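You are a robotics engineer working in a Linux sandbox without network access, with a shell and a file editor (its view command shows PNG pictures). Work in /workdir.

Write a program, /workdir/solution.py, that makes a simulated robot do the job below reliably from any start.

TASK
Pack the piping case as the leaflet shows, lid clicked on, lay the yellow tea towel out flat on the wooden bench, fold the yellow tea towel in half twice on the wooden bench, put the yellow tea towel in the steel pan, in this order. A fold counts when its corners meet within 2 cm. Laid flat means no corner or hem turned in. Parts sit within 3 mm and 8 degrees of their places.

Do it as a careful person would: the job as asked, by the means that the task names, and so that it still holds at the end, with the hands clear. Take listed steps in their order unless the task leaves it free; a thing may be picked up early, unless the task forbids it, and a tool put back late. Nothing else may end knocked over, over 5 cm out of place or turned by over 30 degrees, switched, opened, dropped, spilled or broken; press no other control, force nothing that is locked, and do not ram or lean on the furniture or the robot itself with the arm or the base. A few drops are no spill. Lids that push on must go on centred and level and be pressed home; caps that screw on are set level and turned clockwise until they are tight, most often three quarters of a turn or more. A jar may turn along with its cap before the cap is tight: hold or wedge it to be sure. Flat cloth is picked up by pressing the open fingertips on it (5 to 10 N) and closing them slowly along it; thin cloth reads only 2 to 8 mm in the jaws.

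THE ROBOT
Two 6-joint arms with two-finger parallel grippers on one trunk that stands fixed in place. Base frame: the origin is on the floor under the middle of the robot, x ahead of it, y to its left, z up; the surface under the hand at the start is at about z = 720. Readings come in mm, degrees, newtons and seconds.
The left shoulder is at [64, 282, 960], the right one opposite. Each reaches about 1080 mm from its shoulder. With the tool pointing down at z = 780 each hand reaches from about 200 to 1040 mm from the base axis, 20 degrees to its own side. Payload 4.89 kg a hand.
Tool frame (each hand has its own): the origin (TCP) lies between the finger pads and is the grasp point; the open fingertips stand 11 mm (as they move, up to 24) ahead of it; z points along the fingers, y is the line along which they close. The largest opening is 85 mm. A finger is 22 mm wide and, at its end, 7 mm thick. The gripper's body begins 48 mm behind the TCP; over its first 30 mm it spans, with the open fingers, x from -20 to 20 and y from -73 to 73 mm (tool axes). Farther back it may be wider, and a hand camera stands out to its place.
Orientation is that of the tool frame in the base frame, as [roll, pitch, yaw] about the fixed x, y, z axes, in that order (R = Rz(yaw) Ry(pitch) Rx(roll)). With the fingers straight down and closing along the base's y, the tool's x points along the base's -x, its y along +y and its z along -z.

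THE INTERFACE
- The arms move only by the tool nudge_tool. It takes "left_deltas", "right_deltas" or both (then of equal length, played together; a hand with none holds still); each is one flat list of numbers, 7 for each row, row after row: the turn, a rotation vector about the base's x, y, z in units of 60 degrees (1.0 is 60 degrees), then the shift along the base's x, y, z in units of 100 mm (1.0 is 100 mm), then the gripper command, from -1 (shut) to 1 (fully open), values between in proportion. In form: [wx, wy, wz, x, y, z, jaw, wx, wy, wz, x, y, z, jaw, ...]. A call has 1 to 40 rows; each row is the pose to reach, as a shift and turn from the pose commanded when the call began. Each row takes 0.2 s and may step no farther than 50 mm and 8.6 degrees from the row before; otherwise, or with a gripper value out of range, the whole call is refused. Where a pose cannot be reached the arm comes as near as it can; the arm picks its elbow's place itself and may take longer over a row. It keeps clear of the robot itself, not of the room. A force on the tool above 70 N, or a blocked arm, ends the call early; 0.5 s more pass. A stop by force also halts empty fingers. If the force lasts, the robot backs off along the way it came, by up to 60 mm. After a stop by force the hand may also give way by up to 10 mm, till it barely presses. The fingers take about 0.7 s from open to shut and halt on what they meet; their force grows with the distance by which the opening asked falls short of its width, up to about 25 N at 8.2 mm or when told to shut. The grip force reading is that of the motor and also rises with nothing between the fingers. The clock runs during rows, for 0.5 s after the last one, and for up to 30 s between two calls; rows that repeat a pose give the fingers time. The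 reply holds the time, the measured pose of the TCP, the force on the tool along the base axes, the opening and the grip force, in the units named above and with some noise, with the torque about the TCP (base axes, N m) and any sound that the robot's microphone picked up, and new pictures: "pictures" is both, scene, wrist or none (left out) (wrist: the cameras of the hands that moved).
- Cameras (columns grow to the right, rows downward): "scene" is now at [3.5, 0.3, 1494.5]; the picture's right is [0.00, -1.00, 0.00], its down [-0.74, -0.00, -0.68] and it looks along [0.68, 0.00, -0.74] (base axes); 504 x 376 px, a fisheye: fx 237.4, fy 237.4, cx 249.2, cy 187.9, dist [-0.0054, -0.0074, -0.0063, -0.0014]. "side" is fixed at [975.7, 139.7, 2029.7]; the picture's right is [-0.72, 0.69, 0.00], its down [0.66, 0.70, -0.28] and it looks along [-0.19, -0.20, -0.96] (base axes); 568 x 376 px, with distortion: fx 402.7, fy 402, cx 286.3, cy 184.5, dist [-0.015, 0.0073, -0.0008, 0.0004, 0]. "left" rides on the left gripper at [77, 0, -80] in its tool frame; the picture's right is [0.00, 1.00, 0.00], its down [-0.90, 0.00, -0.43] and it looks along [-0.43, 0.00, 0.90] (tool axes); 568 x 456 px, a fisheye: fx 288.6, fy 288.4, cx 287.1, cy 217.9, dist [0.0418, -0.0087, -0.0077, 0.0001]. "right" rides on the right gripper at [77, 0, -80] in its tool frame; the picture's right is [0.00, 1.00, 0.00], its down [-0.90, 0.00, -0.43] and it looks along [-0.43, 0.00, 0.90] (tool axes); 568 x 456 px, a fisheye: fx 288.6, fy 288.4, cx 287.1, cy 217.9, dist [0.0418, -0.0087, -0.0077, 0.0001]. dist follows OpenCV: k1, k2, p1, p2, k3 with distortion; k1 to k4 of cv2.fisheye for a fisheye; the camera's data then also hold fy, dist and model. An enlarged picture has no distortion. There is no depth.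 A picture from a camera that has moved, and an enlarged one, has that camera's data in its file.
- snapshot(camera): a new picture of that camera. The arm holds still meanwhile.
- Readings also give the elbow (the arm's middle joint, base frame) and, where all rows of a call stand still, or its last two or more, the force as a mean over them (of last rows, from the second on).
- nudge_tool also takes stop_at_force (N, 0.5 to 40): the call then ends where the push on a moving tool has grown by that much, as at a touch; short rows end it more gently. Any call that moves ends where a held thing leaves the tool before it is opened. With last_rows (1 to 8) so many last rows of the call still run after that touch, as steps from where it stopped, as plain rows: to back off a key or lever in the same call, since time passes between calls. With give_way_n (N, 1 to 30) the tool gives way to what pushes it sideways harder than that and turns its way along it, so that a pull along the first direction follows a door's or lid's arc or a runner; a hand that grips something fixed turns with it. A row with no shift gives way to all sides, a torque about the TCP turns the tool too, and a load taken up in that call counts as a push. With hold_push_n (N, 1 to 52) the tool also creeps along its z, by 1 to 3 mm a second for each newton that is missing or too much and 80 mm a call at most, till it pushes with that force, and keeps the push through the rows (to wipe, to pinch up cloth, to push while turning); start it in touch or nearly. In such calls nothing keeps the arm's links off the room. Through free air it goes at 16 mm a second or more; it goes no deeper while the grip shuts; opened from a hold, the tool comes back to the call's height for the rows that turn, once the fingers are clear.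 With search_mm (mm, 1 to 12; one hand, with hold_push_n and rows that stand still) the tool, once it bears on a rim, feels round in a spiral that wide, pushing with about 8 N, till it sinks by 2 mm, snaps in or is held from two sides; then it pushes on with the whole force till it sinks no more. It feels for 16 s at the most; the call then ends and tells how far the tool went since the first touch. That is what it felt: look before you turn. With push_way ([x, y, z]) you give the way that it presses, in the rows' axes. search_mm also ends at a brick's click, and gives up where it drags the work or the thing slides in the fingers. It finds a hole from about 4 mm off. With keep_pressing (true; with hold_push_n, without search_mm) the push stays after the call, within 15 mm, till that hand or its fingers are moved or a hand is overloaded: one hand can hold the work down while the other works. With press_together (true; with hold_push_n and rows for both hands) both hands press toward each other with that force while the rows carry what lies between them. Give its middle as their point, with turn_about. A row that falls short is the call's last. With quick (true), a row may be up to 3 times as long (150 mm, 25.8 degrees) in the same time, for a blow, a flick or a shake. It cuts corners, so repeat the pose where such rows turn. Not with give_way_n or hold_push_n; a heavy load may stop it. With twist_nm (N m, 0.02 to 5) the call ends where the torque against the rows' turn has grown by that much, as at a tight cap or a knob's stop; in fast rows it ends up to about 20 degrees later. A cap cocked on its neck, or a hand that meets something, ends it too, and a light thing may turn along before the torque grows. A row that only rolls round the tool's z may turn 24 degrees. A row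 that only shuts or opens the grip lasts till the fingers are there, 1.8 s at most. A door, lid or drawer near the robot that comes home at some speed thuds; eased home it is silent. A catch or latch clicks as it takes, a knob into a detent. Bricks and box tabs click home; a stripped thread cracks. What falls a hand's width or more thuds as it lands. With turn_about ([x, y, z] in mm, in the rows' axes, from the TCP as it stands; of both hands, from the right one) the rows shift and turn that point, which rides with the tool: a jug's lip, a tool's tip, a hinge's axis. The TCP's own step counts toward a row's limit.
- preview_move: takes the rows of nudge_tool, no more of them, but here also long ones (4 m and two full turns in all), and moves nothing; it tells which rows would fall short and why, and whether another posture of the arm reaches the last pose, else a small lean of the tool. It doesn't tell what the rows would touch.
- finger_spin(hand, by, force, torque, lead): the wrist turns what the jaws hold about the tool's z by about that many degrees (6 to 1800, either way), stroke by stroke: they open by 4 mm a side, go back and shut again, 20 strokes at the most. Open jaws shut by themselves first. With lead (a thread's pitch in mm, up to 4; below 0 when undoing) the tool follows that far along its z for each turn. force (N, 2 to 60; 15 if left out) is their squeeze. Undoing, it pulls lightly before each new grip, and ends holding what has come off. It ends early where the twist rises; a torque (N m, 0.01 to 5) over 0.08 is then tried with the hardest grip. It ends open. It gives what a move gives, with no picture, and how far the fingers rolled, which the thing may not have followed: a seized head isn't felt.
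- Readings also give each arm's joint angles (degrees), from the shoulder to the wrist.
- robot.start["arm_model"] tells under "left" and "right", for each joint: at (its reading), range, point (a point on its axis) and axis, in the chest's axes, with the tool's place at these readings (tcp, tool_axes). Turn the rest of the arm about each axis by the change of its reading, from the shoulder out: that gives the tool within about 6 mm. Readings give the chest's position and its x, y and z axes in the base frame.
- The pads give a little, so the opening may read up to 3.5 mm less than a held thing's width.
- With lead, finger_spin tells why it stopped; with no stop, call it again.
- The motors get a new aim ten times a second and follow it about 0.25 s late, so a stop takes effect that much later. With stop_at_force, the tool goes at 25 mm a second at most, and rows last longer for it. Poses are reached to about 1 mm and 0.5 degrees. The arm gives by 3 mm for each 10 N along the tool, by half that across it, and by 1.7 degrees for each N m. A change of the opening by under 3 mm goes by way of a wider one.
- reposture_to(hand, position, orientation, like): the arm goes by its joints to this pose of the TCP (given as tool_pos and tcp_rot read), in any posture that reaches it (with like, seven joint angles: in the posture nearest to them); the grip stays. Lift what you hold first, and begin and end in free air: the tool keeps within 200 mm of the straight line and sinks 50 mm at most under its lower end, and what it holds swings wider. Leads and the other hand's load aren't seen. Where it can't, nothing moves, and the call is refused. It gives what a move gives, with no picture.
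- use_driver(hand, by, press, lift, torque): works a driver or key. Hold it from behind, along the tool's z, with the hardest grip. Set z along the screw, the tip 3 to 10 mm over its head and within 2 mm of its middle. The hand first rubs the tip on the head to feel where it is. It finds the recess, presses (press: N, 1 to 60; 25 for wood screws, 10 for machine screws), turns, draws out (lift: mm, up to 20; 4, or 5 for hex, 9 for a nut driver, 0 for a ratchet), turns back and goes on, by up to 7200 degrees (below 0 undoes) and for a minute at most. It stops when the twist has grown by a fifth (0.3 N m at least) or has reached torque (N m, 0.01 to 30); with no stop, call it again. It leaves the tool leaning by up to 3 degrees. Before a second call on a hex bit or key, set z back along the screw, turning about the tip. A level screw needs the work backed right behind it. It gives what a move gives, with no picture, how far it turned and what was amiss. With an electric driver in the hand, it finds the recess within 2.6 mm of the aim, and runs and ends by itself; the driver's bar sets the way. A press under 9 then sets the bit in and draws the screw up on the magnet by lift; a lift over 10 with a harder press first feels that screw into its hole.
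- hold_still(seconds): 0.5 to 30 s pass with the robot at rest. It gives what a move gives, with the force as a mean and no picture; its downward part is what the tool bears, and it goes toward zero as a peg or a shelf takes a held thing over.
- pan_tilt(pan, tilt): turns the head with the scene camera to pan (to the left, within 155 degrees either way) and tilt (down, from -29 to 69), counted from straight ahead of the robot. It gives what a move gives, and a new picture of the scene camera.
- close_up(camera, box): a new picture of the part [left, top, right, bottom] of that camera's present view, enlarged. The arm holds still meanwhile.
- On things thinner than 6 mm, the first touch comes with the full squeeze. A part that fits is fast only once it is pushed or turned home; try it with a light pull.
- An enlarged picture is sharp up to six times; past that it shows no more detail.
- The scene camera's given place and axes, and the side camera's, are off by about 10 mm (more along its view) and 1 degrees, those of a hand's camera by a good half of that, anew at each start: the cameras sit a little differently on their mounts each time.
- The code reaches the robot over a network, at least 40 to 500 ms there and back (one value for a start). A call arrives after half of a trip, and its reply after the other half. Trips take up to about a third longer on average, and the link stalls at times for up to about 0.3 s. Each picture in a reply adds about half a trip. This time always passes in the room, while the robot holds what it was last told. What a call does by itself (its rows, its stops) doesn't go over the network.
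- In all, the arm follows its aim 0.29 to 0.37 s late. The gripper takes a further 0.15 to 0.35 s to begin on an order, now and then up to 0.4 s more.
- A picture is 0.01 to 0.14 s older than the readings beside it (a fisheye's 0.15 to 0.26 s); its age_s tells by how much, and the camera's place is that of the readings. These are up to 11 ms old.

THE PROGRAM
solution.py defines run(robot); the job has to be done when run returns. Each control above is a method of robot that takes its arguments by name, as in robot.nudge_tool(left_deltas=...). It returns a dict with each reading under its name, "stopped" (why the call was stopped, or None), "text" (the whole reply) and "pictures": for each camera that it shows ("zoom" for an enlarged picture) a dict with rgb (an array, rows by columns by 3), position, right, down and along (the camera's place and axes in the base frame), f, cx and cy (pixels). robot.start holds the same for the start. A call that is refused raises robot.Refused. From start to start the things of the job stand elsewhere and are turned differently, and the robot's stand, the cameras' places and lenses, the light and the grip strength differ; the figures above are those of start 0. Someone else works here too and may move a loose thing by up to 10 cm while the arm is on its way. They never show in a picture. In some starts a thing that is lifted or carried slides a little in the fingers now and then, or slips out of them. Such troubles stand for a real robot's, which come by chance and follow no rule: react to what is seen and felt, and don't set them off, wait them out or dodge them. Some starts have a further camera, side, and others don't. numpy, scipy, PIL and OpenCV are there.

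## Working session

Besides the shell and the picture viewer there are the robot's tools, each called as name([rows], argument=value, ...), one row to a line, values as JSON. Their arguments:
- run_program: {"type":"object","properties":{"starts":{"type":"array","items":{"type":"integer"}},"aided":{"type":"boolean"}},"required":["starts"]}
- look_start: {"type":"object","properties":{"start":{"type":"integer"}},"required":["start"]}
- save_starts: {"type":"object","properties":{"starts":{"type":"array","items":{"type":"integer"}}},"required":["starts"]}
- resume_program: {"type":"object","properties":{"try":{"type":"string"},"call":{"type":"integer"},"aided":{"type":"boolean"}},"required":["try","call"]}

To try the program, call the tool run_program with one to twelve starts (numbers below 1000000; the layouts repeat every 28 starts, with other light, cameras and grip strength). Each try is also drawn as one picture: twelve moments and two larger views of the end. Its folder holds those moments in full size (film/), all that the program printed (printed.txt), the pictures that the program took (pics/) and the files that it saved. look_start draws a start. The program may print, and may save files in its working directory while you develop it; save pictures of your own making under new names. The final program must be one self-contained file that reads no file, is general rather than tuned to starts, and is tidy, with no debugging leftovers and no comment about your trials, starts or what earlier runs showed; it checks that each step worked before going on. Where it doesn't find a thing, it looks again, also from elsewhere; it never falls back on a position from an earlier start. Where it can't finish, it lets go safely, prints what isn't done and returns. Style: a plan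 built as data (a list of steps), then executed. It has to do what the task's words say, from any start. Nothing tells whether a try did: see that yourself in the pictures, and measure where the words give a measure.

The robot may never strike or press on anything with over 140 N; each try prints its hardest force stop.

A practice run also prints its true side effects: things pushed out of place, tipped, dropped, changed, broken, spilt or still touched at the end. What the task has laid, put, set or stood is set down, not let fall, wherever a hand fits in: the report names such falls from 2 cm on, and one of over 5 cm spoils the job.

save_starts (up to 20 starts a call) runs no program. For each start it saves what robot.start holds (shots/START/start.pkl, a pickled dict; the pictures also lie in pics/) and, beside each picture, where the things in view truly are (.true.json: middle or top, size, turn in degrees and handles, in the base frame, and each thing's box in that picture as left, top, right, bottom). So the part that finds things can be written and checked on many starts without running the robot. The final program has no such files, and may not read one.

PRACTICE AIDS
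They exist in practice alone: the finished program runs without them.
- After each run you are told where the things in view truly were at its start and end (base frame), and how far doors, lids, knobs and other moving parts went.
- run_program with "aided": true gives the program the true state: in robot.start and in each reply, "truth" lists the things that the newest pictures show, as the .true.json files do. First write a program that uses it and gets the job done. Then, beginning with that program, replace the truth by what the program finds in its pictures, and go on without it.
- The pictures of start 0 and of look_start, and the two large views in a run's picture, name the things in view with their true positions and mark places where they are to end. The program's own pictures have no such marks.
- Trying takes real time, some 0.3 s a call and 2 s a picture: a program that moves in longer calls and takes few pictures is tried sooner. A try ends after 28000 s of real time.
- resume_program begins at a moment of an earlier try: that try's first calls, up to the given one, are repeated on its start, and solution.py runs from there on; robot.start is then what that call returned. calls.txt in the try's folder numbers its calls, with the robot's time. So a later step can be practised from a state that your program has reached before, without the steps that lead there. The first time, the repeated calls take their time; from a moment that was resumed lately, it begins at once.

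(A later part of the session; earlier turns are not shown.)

```bash
cd /workdir && wc -l src/*.py && cat src/i_plan.py
```

```text
   130 src/a_base.py
    71 src/b_kin.py
   115 src/c_body.py
   251 src/d_rig.py
   154 src/e_cam.py
   149 src/f_fit.py
   142 src/f_outline.py
   435 src/g_survey.py
   506 src/h_case.py
   283 src/i_plan.py
   223 src/j_hands.py
   368 src/k_towel.py
    54 src/z_plan.py
  2881 total
# ---------------------------------------------------------------- planning how the hands lead the cloth

HOVER = 85.0
RELEASE_OPENING = 46.0
HELD_WIDTH = 0.8
LEANS = np.arange(-40.0, 41.0, 10.0)
TILTS = rotation([np.zeros(3)] + [heading(360 * k / count) * tilt for tilt, count in ((12, 8), (24, 12), (36, 12), (48, 12), (60, 12))
                                  for k in range(count)])


class Unreachable(Blocked):
    """No plan was found, and nothing has moved."""


@dataclass
class Aim:
    """Where a hand's fingertips are to be. The ridge of cloth between them runs along `yaw`, out to the cloth's edge.

    In a pinch with an `anchor`, the finger on that side stays where it is, on the cloth, and the other comes from beside the cloth.
    A pinch has all the layers that it is meant to take once it is of this `thickness`.
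    """

    point: np.ndarray
    yaw: float
    opening: float = 0.0
    pinching: bool = False
    anchor: np.ndarray = None
    thickness: float = HELD_WIDTH

    @staticmethod
    def of(tool, flip):
        """The aim that a shut hand meets in this pose."""
        upright = Rotation.align_vectors([-UP], [tool.r[:, 2]])[0].as_matrix() @ tool.r
        return Aim(tool.advanced(finger_reach(0)).p, bearing(-upright[:, 0]) - flip)

    def tools(self, flip):
        """The tool poses that will do, as arrays, and a cost for each; `flip` tells on which side the camera is."""
        upright = level_frame(self.point, self.yaw + flip).r * [-1, 1, -1]
        r = (rotation(LEANS[:, None] * upright[:, 1]) if self.pinching else TILTS) @ upright
        tilt = np.degrees(np.arccos(np.clip(-r[:, 2, 2], -1, 1)))
        first_touch = r[:, :, 0] * np.clip(-4 * r[:, 2:, 0], -1, 1) * [8, 8, 0] * self.pinching
        lift = 11 * abs(r[:, 2, 0]) + (self.opening / 2 + 7) * abs(r[:, 2, 1])
        p = self.point - first_touch + UP * lift[:, None] - r[:, :, 2] * finger_reach(self.opening)
        return p, r, tilt * (0.5 + tilt / 40 if self.opening else 0.12)


@dataclass
class Hang:
    """How cloth hangs from the hands. For each hand: how far to the left of the middle it is, and which way its
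    ridge points, both as seen along the way in which the cloth is laid. If it is loose, it is drawn taut first."""

    holds: dict
    drop: float
    loose: bool = False

    @staticmethod
    def pairs(span, ridge, drop, loose=False):
        """The two ways in which the hands can share a pair of holds."""
        return [Hang({"left": (side * span / 2, side * ridge), "right": (-side * span / 2, -side * ridge)}, drop, loose)
                for side in (1, -1)]

    @property
    def span(self):
        return sum(abs(left) for left, _ in self.holds.values())

    def spanning(self, span):
        return Hang({hand: (np.sign(left) * span / 2, ridge) for hand, (left, ridge) in self.holds.items()}, self.drop)

    def station(self, frame, opening=0.0, pinching=False):
        ahead = bearing(frame.r[:, 0])
        return {hand: Aim(frame.to_base([0, left, 0]), ahead + ridge, opening, pinching) for hand, (left, ridge) in self.holds.items()}

    def lifting(self, start, middle, goal):
        """Stations from the aims at the start, by way of a point over the cloth's middle, to the frame in which it hangs."""
        hands = sorted(start, key=lambda hand: self.holds[hand][0])
        across = start[hands[-1]].point - start[hands[0]].point
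        first = bearing(across) - 90 if len(hands) == 2 else start[hands[0]].yaw - self.holds[hands[0]][1]
        swing = wrap(bearing(goal.r[:, 0]) - first)
        carried = self.spanning(min(np.linalg.norm(across), self.span) - 10 * self.loose)
        clear = min(min(aim.point[2] for aim in start.values()) + 50, middle[2])
        stations = [{hand: Aim(at_height(aim.point, max(aim.point[2], clear)), aim.yaw) for hand, aim in start.items()}]
        for share in np.linspace(0, 1, int(max(abs(swing) / 28, dist(middle, goal.p) / 170)) + 2):
            holds = {hand: (left, ridge + (1 - share) * wrap(start[hand].yaw - first - ridge))
                     for hand, (left, ridge) in carried.holds.items()}
            stations.append(Hang(holds, self.drop).station(level_frame(middle + (goal.p - middle) * share, first + swing * share)))
        return stations


@dataclass
class Lay:
    """A way to lay hanging cloth down: its lower end comes to rest at the frame's origin, and the hands go along x.

    The cloth comes down `run_in` mm short of the origin, which may be beyond the bench's edge. The hands end at `height`.
    So much of it as is `heaped` is let straight down first. A hem that leads is set down backwards, lest it be turned under.
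    """

    frame: Pose
    cost: float
    run_in: float
    height: float
    over_edge: bool = False
    heaped: float = 0.0
    hem_leads: bool = False

    def at(self, ahead, left=0.0, up=0.0, turned=0.0):
        return level_frame(self.frame.to_base([ahead, left, up]), bearing(self.frame.r[:, 0]) + turned)

    def path(self, drop):
        low, top, drop = self.height, drop * 1.06 + 16, drop - self.heaped
        end = drop - low * (0.35 + 0.65 * low / drop)
        if self.over_edge:
            meeting = (0.5 if self.hem_leads else 0.12) * drop
            down = [(0, (drop + meeting) / 2), (0, meeting), (self.run_in + 0.45 * drop, 0.1 * drop)]
        else:
            down = [(0.04 * drop, 0.95 * drop), (0.4 * drop, 0.57 * drop), (min(0.78 * drop, drop - low), 0.22 * drop)]
        down = [(ahead - self.run_in, max(up, low)) for ahead, up in [(0, top)] + down]
        last = [(end - 3, low + 20), (end - 9, low)] if self.hem_leads else [(end - 0.06 * drop, low + 0.04 * drop), (end, low)]
        return [self.at(ahead, 0, up) for ahead, up in down + last]

    def stations(self, hang):
        path = self.path(hang.drop)
        return [hang.station(frame) for frame in path[:-1]] + [hang.station(path[-1], RELEASE_OPENING * (self.height < 40))]


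@dataclass
class Scheme:
    """One way to take the cloth up and lay it down again. Of the `sequels`, which are stations, one has to be possible after it."""

    cost: float
    pinches: dict
    hang: Hang
    lay: Lay
    sequels: list
    at_corners: bool = False
    flips: dict = None
    lifting: dict = None
    laying: dict = None


class Planner:
    """Chooses how the hands tilt along their stations, so that both reach them and keep clear of all things and of each other."""

    IGNORED = ("bench", "towel")
    ROOM_GAP = 9.0

    def __init__(self, rig):
        self.rig = rig

    def reachable(self, hand, aim, flip):
        """Of an aim's tool poses, or of one fixed pose: those in reach, their costs and their joint angles."""
        arm, fixed = self.rig.arms[hand], isinstance(aim, Pose)
        p, r, costs = (*stacked([aim]), np.zeros(1)) if fixed else aim.tools(flip)
        joints, fits, _ = arm.solve(p, r)
        if not fixed and aim.pinching:
            fits &= arm.solve(p + UP * HOVER, r)[1]
        spare = np.minimum(joints - arm.low, arm.high - joints)
        costs = costs + np.maximum([0, 0, 10, 0, 10, 45] - spare, 0) @ [0, 0, 1.5, 0, 0.5, 0.12]
        fits |= fixed
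        return p[fits], r[fits], costs[fits], joints[fits]

    def estimate(self, stations):
        """A cost by reach alone, with each camera on the side of its own arm."""
        total = 0.0
        for hand, aim in (item for station in stations for item in station.items()):
            flip = 180 * (heading(aim.yaw) @ (aim.point - self.rig.arms[hand].base) < 0)
            total += self.reachable(hand, aim, flip)[2].min(initial=np.inf) if np.isfinite(total) else 0
        return total

    def choices(self, hand, station, flip):
        """The tool poses, costs, joint angles and spheres among which a hand can choose at a station."""
        rig = self.rig
        aim = station.get(hand) or (rig.resting_pose(hand) if rig.is_empty(hand) else rig.pose(hand))
        p, r, costs, joints = self.reachable(hand, aim, flip)
        poses = [Pose(*pose) for pose in zip(p, r)]
        if poses and isinstance(aim, Aim):
            gaps = rig.clearance(hand, poses, aim.opening, ignore=self.IGNORED)
            costs = costs + np.where(gaps > self.ROOM_GAP, np.maximum(24 - gaps, 0), np.inf)
        keep = [k for k in np.argsort(costs)[:26] if np.isfinite(costs[k])]
        poses = [poses[k] for k in keep]
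        return keep and (poses, costs[keep], joints[keep], body_spheres(rig.arms[hand], poses, getattr(aim, "opening", 0.0)))

    @staticmethod
    def gap_costs(first, second):
        (a, ra), (b, rb) = [(centres[:, radii > 15], radii[radii > 15]) for centres, radii in (first, second)]
        apart = cdist(a.reshape(-1, 3), b.reshape(-1, 3)).reshape(len(a), len(ra), len(b), len(rb))
        gaps = ((apart - rb).min(3) - ra[:, None]).min(1)
        return np.where(gaps > 22, 0.5 * np.maximum(55 - gaps, 0), np.inf)

    def solve(self, layers):
        """The least cost of a way through the stations' choices, and each hand's poses on it."""
        links, total = [], None
        for before, layer in zip([None] + layers, layers):
            costs = layer[0][1][:, None] + layer[1][1] + self.gap_costs(layer[0][3], layer[1][3])
            if before:
                steps = []
                for (old, _, old_joints, _), (new, _, new_joints, _) in zip(before, layer):
                    old, new = stacked(old)[1], stacked(new)[1]
                    tilting, buckling = cdist(old[:, :, 2], new[:, :, 2]), abs(old[:, None, 2, 0] - new[:, 2, 0])
                    rolls = abs(old_joints[:, None, 5] - new_joints[:, 5]) < 130
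                    steps.append(np.where(rolls, 10 * tilting + 30 * tilting ** 2 + 20 * buckling, np.inf))
                halfway = total[:, :, None] + steps[1]
                whole = halfway.min(1)[:, None] + steps[0][:, :, None]
                links.append((whole.argmin(0), halfway.argmin(1)))
                costs += whole.min(0)
            total = costs
            if not np.isfinite(total.min()):
                return np.inf, None
        picks = [np.unravel_index(np.argmin(total), total.shape)]
        for left, right in links[::-1]:
            picks.insert(0, (left[picks[0]], right[left[picks[0]], picks[0][1]]))
        return total.min(), {hand: [layer[k][0][pick[k]] for layer, pick in zip(layers, picks)] for k, hand in enumerate(HANDS)}

    def is_clear(self, tracks, hands):
        """Whether these hands can also pass between their stations."""
        rig = self.rig
        legs = np.max([[dist(a.p, b.p) for a, b in zip(track, track[1:])] for track in tracks.values()], 0)
        paths = {hand: [a.toward(b, share) for a, b, leg in zip(track, track[1:], legs) for share in np.linspace(0, 1, 4 + int(leg / 25))[1:]]
                 for hand, track in tracks.items()}
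        if not len(legs):
            return True
        return gap_between(*(body_spheres(rig.arms[hand], paths[hand], 0.0) for hand in HANDS)).min() > 8 and all(
            rig.arms[hand].follows(paths[hand]) and rig.clearance(hand, paths[hand], 0.0, ignore=self.IGNORED).min() > self.ROOM_GAP - 2
            for hand in hands)

    def best_way(self, stations, flips):
        """The least cost over the flips that are still free, with the hands' poses and their flips."""
        options = {hand: [] for hand in HANDS}
        for hand in HANDS:
            for flip in [flips.get(hand, 0)] if hand in flips or hand not in stations[0] else (0, 180):
                choices = list(itertools.takewhile(bool, (self.choices(hand, station, flip) for station in stations)))
                if len(choices) == len(stations):
                    options[hand].append((flip, choices))
        ways = [(*self.solve(list(zip(left[1], right[1]))), dict(left=left[0], right=right[0]))
                for left, right in itertools.product(*options.values())]
        for cost, tracks, chosen in sorted(ways, key=lambda way: way[0]):
            if tracks and self.is_clear(tracks, stations[0]):
                return cost, {hand: tracks[hand] for hand in stations[0]}, {hand: chosen[hand] for hand in stations[0]}
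        return np.inf, None, None

    def pinching_order(self, pinches, tracks):
        """An order, the far pinch first if that will do, in which the hands can get to their pinches; None if there is none."""
        rig = self.rig
        for order in itertools.permutations(sorted(pinches, key=lambda hand: -np.linalg.norm(pinches[hand].point))):
            if len(tracks) < 2 or not order or rig.route(order[-1], tracks[order[-1]][0].shifted(UP * HOVER), rig.resting_pose(order[-1]),
                                                         tracks[other(order[-1])][0], opening=pinches[order[-1]].opening):
                return order
        return None

    def work_out(self, scheme, middle, holding):
        """The scheme with its tracks; `holding` has the flip of each hand that holds the cloth already."""
        poses = {hand: self.rig.pose(hand) for hand in holding}
        start = {**{hand: Aim.of(poses[hand], flip) for hand, flip in holding.items()}, **scheme.pinches}
        after = min([self.best_way([sequel], {})[0] for sequel in scheme.sequels], default=0.0)
        laying = scheme.lay.stations(scheme.hang)
        lifting = [{**poses, **scheme.pinches}] + scheme.hang.lifting(start, middle, scheme.lay.path(scheme.hang.drop)[0])
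        cost, tracks, flips = self.best_way(lifting + laying, holding) if np.isfinite(after) else (np.inf, None, None)
        order = tracks and self.pinching_order(scheme.pinches, tracks)
        if order is None:
            return None
        return replace(scheme, cost=scheme.cost + scheme.lay.cost + cost + after, flips=flips,
                       pinches={hand: scheme.pinches[hand] for hand in order},
                       lifting={hand: track[:len(lifting)] for hand, track in tracks.items()},
                       laying={hand: track[len(lifting):] for hand, track in tracks.items()})

    def rank(self, schemes):
        """Those of the schemes that may be in reach, the most promising first."""
        costs = []
        for scheme in schemes:
            stations = scheme.lay.stations(scheme.hang)
            costs.append(scheme.cost + scheme.lay.cost + self.estimate([scheme.pinches, stations[-1], stations[0], stations[2]]))
            if np.isfinite(costs[-1]):
                costs[-1] += min([self.estimate([sequel]) for sequel in scheme.sequels], default=0.0)
        return [schemes[k] for k in np.argsort(costs) if np.isfinite(costs[k])]

    def choose(self, schemes, middle, holding):
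        """The best of these schemes that the arms can follow; None if there is none."""
        ranked, found, t0 = self.rank(schemes), [], time.time()
        for tried, k in enumerate(np.unique(np.geomspace(1, len(ranked), 130).astype(int)) if ranked else []):
            found += filter(None, [self.work_out(ranked[k - 1], middle, holding)])
            if len(found) * (tried + 1) >= 25:
                break
        log('  plan',len(schemes),len(ranked),ranked and tried,[round(s.cost) for s in found],round(time.time()-t0))
        return min(found, key=lambda scheme: scheme.cost, default=None)
```

```bash
cd /workdir && cat src/j_hands.py
```

```text
# ---------------------------------------------------------------- handling cloth

class ClothHands:
    """Looks at the towel, pinches it up, carries it and lays it down."""

    PRESS = dict(hold_push_n=7.0, push_way=[0, 0, -1])
    STROKE = dict(hold_push_n=3.5, push_way=[0, 0, -1])

    def __init__(self, rig, scene):
        self.rig, self.scene, self.planner = rig, scene, Planner(rig)
        self.holding, self.pinched = {}, {}

    @property
    def cloth(self):
        return self.scene.things["towel"]

    def watch(self, place=None):
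        """The towel's outline. While a hand holds the towel, one picture of the given place has to do."""
        rig, views, cloth = self.rig, [], None
        place = self.cloth.middle if place is None else place
        for _ in range(1 if self.holding else 3):
            view = rig.look_at(place, 330.0 if self.holding else 440.0, [hand for hand in HANDS if hand not in self.holding], aim=12.0)
            views += [view] if view else []
            cloth = self.scene.find_towel(views) if views else None
            if cloth is None or cloth.sure.mean() > 0.995:
                break
            place = (cloth.middle + cloth.outline[~cloth.sure].mean(0)) / 2
        if cloth is None and not self.holding:
            cloth = self.scene.find_towel(self.scene.overview())
        if cloth is None:
            raise Missed("the towel is not in sight")
        if self.scene.is_closed:
            self.scene.find_pan(views, 0.7, self.scene.things["pan"].pose.p)
            self.scene.follow_closed_case(views)
        return cloth

    def placements(self, taken, needed, wanted, turn_step, cell):
        """Frames on the bench, spread evenly, in which the `needed` rectangle is free: each with a cost that is low
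        where the `wanted` one has room to spare. A rectangle is given as where it begins and ends along x, and its width."""
        def rim(begin, end, width):
            corners = np.array([[begin, -width / 2, 0], [end, -width / 2, 0], [end, width / 2, 0], [begin, width / 2, 0]])
            return np.vstack([np.linspace(a, b, 6, endpoint=False) for a, b in zip(corners, np.roll(corners, -1, 0))])

        bench, found = self.scene.bench, {}
        places = np.array([(back - BENCH[0] / 2, left, 0) for back in range(14, 470, 8) for left in range(-440, 441, 8)], float)
        origins = bench.pose.to_base(places) * [1, 1, 0] + UP * self.scene.floor
        for yaw in bench.yaw + np.arange(0, 360, turn_step):
            axes = level_frame(np.zeros(3), yaw)
            usable = np.flatnonzero(taken.plan_distance(origins[:, None] + axes.to_base(rim(*needed))).min(1) > 4)
            spare = taken.plan_distance(origins[usable, None] + axes.to_base(rim(*wanted)))
            costs = np.clip(24 - spare.min(1), 0, 30) + 0.8 * np.clip(-spare, 0, 80).mean(1)
            for cost, k in sorted(zip(costs, usable), key=lambda entry: entry[0]):
                found.setdefault((yaw, *((places[k, :2] + [BENCH[0] / 2, cell / 2]) // cell)), (level_frame(origins[k], yaw), cost))
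        return list(found.values())

    def run_in_over_edge(self, frame, width):
        """How far short of this frame hanging cloth is clear of the bench's front edge; None if that is no way to it."""
        back = self.scene.bench.pose.to_local(frame.to_base([[0, -width / 2, 0], [0, width / 2, 0]]))[:, 0] + BENCH[0] / 2
        outward = frame.r[:, 0] @ self.scene.bench.pose.r[:, 0]
        return (back.max() + 40) / outward if outward > 0.93 and back.min() < 60 else None

    # ---- pinching

    def nip(self, hand, tool, opening, anchor):
        """Presses the open fingertips on the cloth and closes them slowly; tells how thick the cloth between them is."""
        def closing(width):
            if anchor is None:
                return tool
            axes = turn(np.cross(UP, anchor), -min(math.degrees(math.atan(4.5 / (width + 7))), 12)) @ tool.r
            tips = tool.advanced(finger_reach(opening)).p + anchor * (opening - width) / 2
            return Pose(at_height(tips - axes[:, 2] * finger_reach(width), tool.p[2]), axes)

        rig = self.rig
        rig.move({hand: [closing(opening).shifted(UP * 18)]}, 30.0, opening, settle=1)
        rig.move({hand: [closing(opening).shifted(UP * -8)]}, 4.0, stop_at_force=4.0)
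        tool = Pose(at_height(tool.p, rig.pose(hand).p[2]), tool.r)
        widths = [opening] + list(np.linspace(opening, 8 if anchor is None else 12, int(opening / 6)))
        rig.play({hand: [(closing(width), width) for width in widths]}, **self.PRESS)
        rig.jaws([hand], 0.0, **self.PRESS)
        for _ in range(3):
            if anchor is None and rig.squeeze(hand) < 17:
                rig.play({hand: [(rig.pose(hand).shifted(UP * 1.5), 3.5)]})
                rig.jaws([hand], 0.0)
        return rig.width(hand)

    def smooth_out(self, hand, opening, creep=np.zeros(3)):
        """Opens the fingers while they bear on the cloth, which spreads the ridge that they have made."""
        rig = self.rig
        with contextlib.suppress(Dropped):
            rig.move({hand: [rig.pose(hand).shifted(UP * -14)]}, 3.0, stop_at_force=2.5)
            rig.play({hand: [(rig.pose(hand).shifted(creep * share), opening * share) for share in np.linspace(0, 1.2, 10).clip(0, 1)]},
                     **self.STROKE)
        rig.jaws([hand], opening)

    def drag(self, start, by):
        """Presses shut fingertips on the cloth and slides it along the bench."""
        rig, ways = self.rig, []
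        for hand, swing in itertools.product(HANDS, (0, 45, -45)):
            yaw = bearing(start - rig.arms[hand].base) + swing
            cost, tracks, _ = self.planner.best_way([{hand: Aim(point, yaw, 0.0, True)} for point in (start, start + by)], {hand: 0})
            if tracks:
                ways.append((cost + 0.1 * abs(swing) + 12 * rig.is_parked(hand), hand, tracks[hand][0]))
        ways = [(hand, tool.shifted(UP * 45)) for _, hand, tool in sorted(ways, key=lambda way: way[0])]
        hand = rig.travel_to_any(ways, 12.0, margin=5.0, ignore=("towel",))
        if hand is None:
            raise Unreachable("no hand can get at the towel's corner")
        rig.move({hand: [rig.pose(hand).shifted(UP * -33)]}, 20.0, 0.0)
        rig.move({hand: [rig.pose(hand).shifted(UP * -22)]}, 4.0, stop_at_force=2.5)
        shares = np.concatenate([[0, 0], np.linspace(0, 1, 3 + int(np.linalg.norm(by) / 6)), [1]])
        rig.play({hand: [(rig.pose(hand).shifted(by * share), 0.0) for share in shares]}, **self.STROKE)
        rig.shift(hand, UP * 25, speed=15.0)
        rig.move({hand: [rig.pose(hand).shifted(UP * 35)]}, opening=12.0)

    def displacement(self, hand, around, radius):
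        """How far the towel's outline near a point has moved since it was last watched."""
        sheet = Sheet.around(at_height(around, self.cloth.middle[2]), (2 * radius + 40,) * 2, 2.0)
        newer = Cloth.find(self.scene.without([self.rig.look(hand)], "leaflet", "case", "lid"), sheet)
        shift = newer and self.cloth.shift_to(newer, sheet.frame.p, radius)
        if shift is None:
            raise Displaced("the towel is not where it was")
        return shift

    def pinch(self, hand, scheme):
        rig, aim, tool = self.rig, scheme.pinches[hand], scheme.lifting[hand][0]
        rig.travel(hand, tool.shifted(UP * HOVER), opening=aim.opening, settle=1)
        if scheme.at_corners:
            tool = tool.shifted(self.displacement(hand, aim.point + heading(aim.yaw) * 20, 65.0))
        elif not self.holding and np.linalg.norm(self.displacement(hand, aim.point, 230.0)) > 9:
            raise Displaced("the towel is not where it was")
        for attempt in range(4 if aim.anchor is None else 1):
            opening = aim.opening + 4 * attempt
            with contextlib.suppress(Dropped):
                width = self.nip(hand, tool.shifted(heading(aim.yaw) * -5 * attempt), opening, aim.anchor)
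                log('  PINCH',hand,attempt,width,rig.squeeze(hand))
                if width > (aim.thickness if attempt < 3 else HELD_WIDTH):
                    self.holding[hand], self.pinched[hand] = scheme.flips[hand], aim.point
                    return
            if rig.width(hand) > HELD_WIDTH and aim.anchor is None:
                self.smooth_out(hand, opening)
            rig.jaws([hand], rig.width(hand) + 8, wait=1)
            rig.shift(hand, UP * 25, speed=15.0)
        rig.rise([hand], self.scene.floor + 110)
        raise Missed("the fingers do not get hold of the towel")

    def check_holds(self):
        if any(self.rig.width(hand) < HELD_WIDTH for hand in self.holding):
            raise Dropped("the towel has left the fingers")

    def release(self, hands, onward=None):
        """Lets go. With `onward`, the hands that have come down on the free bench smooth their corners out that way."""
        rig = self.rig
        for hand in () if onward is None else hands:
            aim = Aim.of(rig.pose(hand), self.holding[hand])
            for creep in np.outer([1, 0.6, 0], onward * 36 + heading(aim.yaw) * 5) if aim.point[2] < self.scene.floor + 22 else ():
                ends = [rig.pose(hand).shifted(creep)]
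                if self.scene.taken().plan_distance(aim.point + creep + onward * 26) > 0 and rig.arms[hand].fits(ends)[0] \
                        and rig.clearance(hand, ends, RELEASE_OPENING, ignore=Planner.IGNORED)[0] > 4:
                    log('  SMOOTH',hand,round(np.linalg.norm(creep)))
                    self.smooth_out(hand, RELEASE_OPENING, creep)
                    break
        rig.jaws(hands, RELEASE_OPENING, over=3, wait=1)
        self.holding = {hand: flip for hand, flip in self.holding.items() if hand not in hands}
        rig.rise(hands, max(self.scene.floor + 120, *(rig.pose(hand).p[2] + 30 for hand in hands)))

    # ---- carrying

    @property
    def span(self):
        return dist(*(self.rig.fingertips(hand) for hand in HANDS))

    def stretch(self, longest):
        """Moves the hands apart till the cloth between them is taut."""
        rig, apart = self.rig, unit(self.rig.fingertips("left") - self.rig.fingertips("right"))
        goals = {}
        for hand, side in zip(HANDS, (1, -1)):
            poses = [rig.pose(hand).shifted(apart * side * by) for by in np.linspace(0, max(longest - self.span, 10) / 2, 12)]
            usable = rig.arms[hand].fits(poses) & (rig.clearance(hand, poses, ignore=Planner.IGNORED) > 12)
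            goals[hand] = [poses[int(np.argmin(np.append(usable[1:], False)))]]
        rig.move(goals, 2.5, stop_at_force=1.5)

    def replan(self, schemes, middle, taut):
        """The first of the schemes from where the hands are now, or else the best of the others that holds the cloth alike.
        Once the cloth is taut, its span tells which of them fit it."""
        sides = {hand: np.sign(left) for hand, (left, _) in schemes[0].hang.holds.items()}
        alike = [replace(scheme, pinches={}) for scheme in schemes
                 if sides == {hand: np.sign(left) for hand, (left, _) in scheme.hang.holds.items()}]
        span = self.span if taut and len(sides) == 2 else schemes[0].hang.span
        least = min(abs(scheme.hang.span - span) for scheme in alike)
        alike = [replace(scheme, hang=scheme.hang.spanning(self.span - 2)) if taut and len(sides) == 2 else scheme
                 for scheme in alike if abs(scheme.hang.span - span) < least + 1]
        scheme = abs(schemes[0].hang.span - span) < least + 1 and self.planner.work_out(alike[0], middle, self.holding)
        scheme = scheme or self.planner.choose(alike, middle, self.holding)
        if scheme is None:
            raise Blocked("there is no way to lay the towel down")
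        return scheme

    def lift(self, schemes, middle, speed, spares=()):
        """Takes the towel up, over `middle`, by the best of these schemes, and tells which that is.
        The `spares` are for the case that it turns out to hang otherwise than thought."""
        rig = self.rig
        scheme = self.planner.choose(schemes, middle, self.holding)
        if scheme is None:
            raise Unreachable("the hands have no way to take the towel")
        log('SCHEME',round(scheme.cost),{h:(np.round(a.point).astype(int).tolist(),round(a.yaw)) for h,a in scheme.pinches.items()},np.round(self.scene.bench.pose.to_local(scheme.lay.frame.p)[:2]+[347,0]),round(wrap(bearing(scheme.lay.frame.r[:,0])-self.scene.bench.yaw)),'edge' if scheme.lay.over_edge else '',scheme.lay.height,round(scheme.hang.span),{h[0]:[round(tilt_of(-q.r[:,2])) for q in scheme.lifting[h]+scheme.laying[h]] for h in scheme.lifting})
        for hand in set(HANDS) - set(scheme.lifting):
            rig.park(hand)
        for hand in scheme.pinches:
            self.pinch(hand, scheme)
        if scheme.pinches:
            scheme = self.replan([scheme, *schemes], middle, not scheme.hang.loose)
        rig.move(scheme.lifting, speed, settle=2)
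        if scheme.hang.loose:
            self.check_holds()
            self.stretch(max(option.hang.span for option in [scheme, *spares]) + 22)
            log('  span',round(self.span),'expected',round(scheme.hang.span))
            scheme = self.replan([scheme, *schemes, *spares], np.mean([rig.fingertips(hand) for hand in HANDS], 0), True)
            rig.move(scheme.lifting, speed, settle=1)
        self.check_holds()
        return scheme

    def lay(self, scheme, speed):
        self.rig.move(scheme.laying, speed, settle=1)
        self.check_holds()
```

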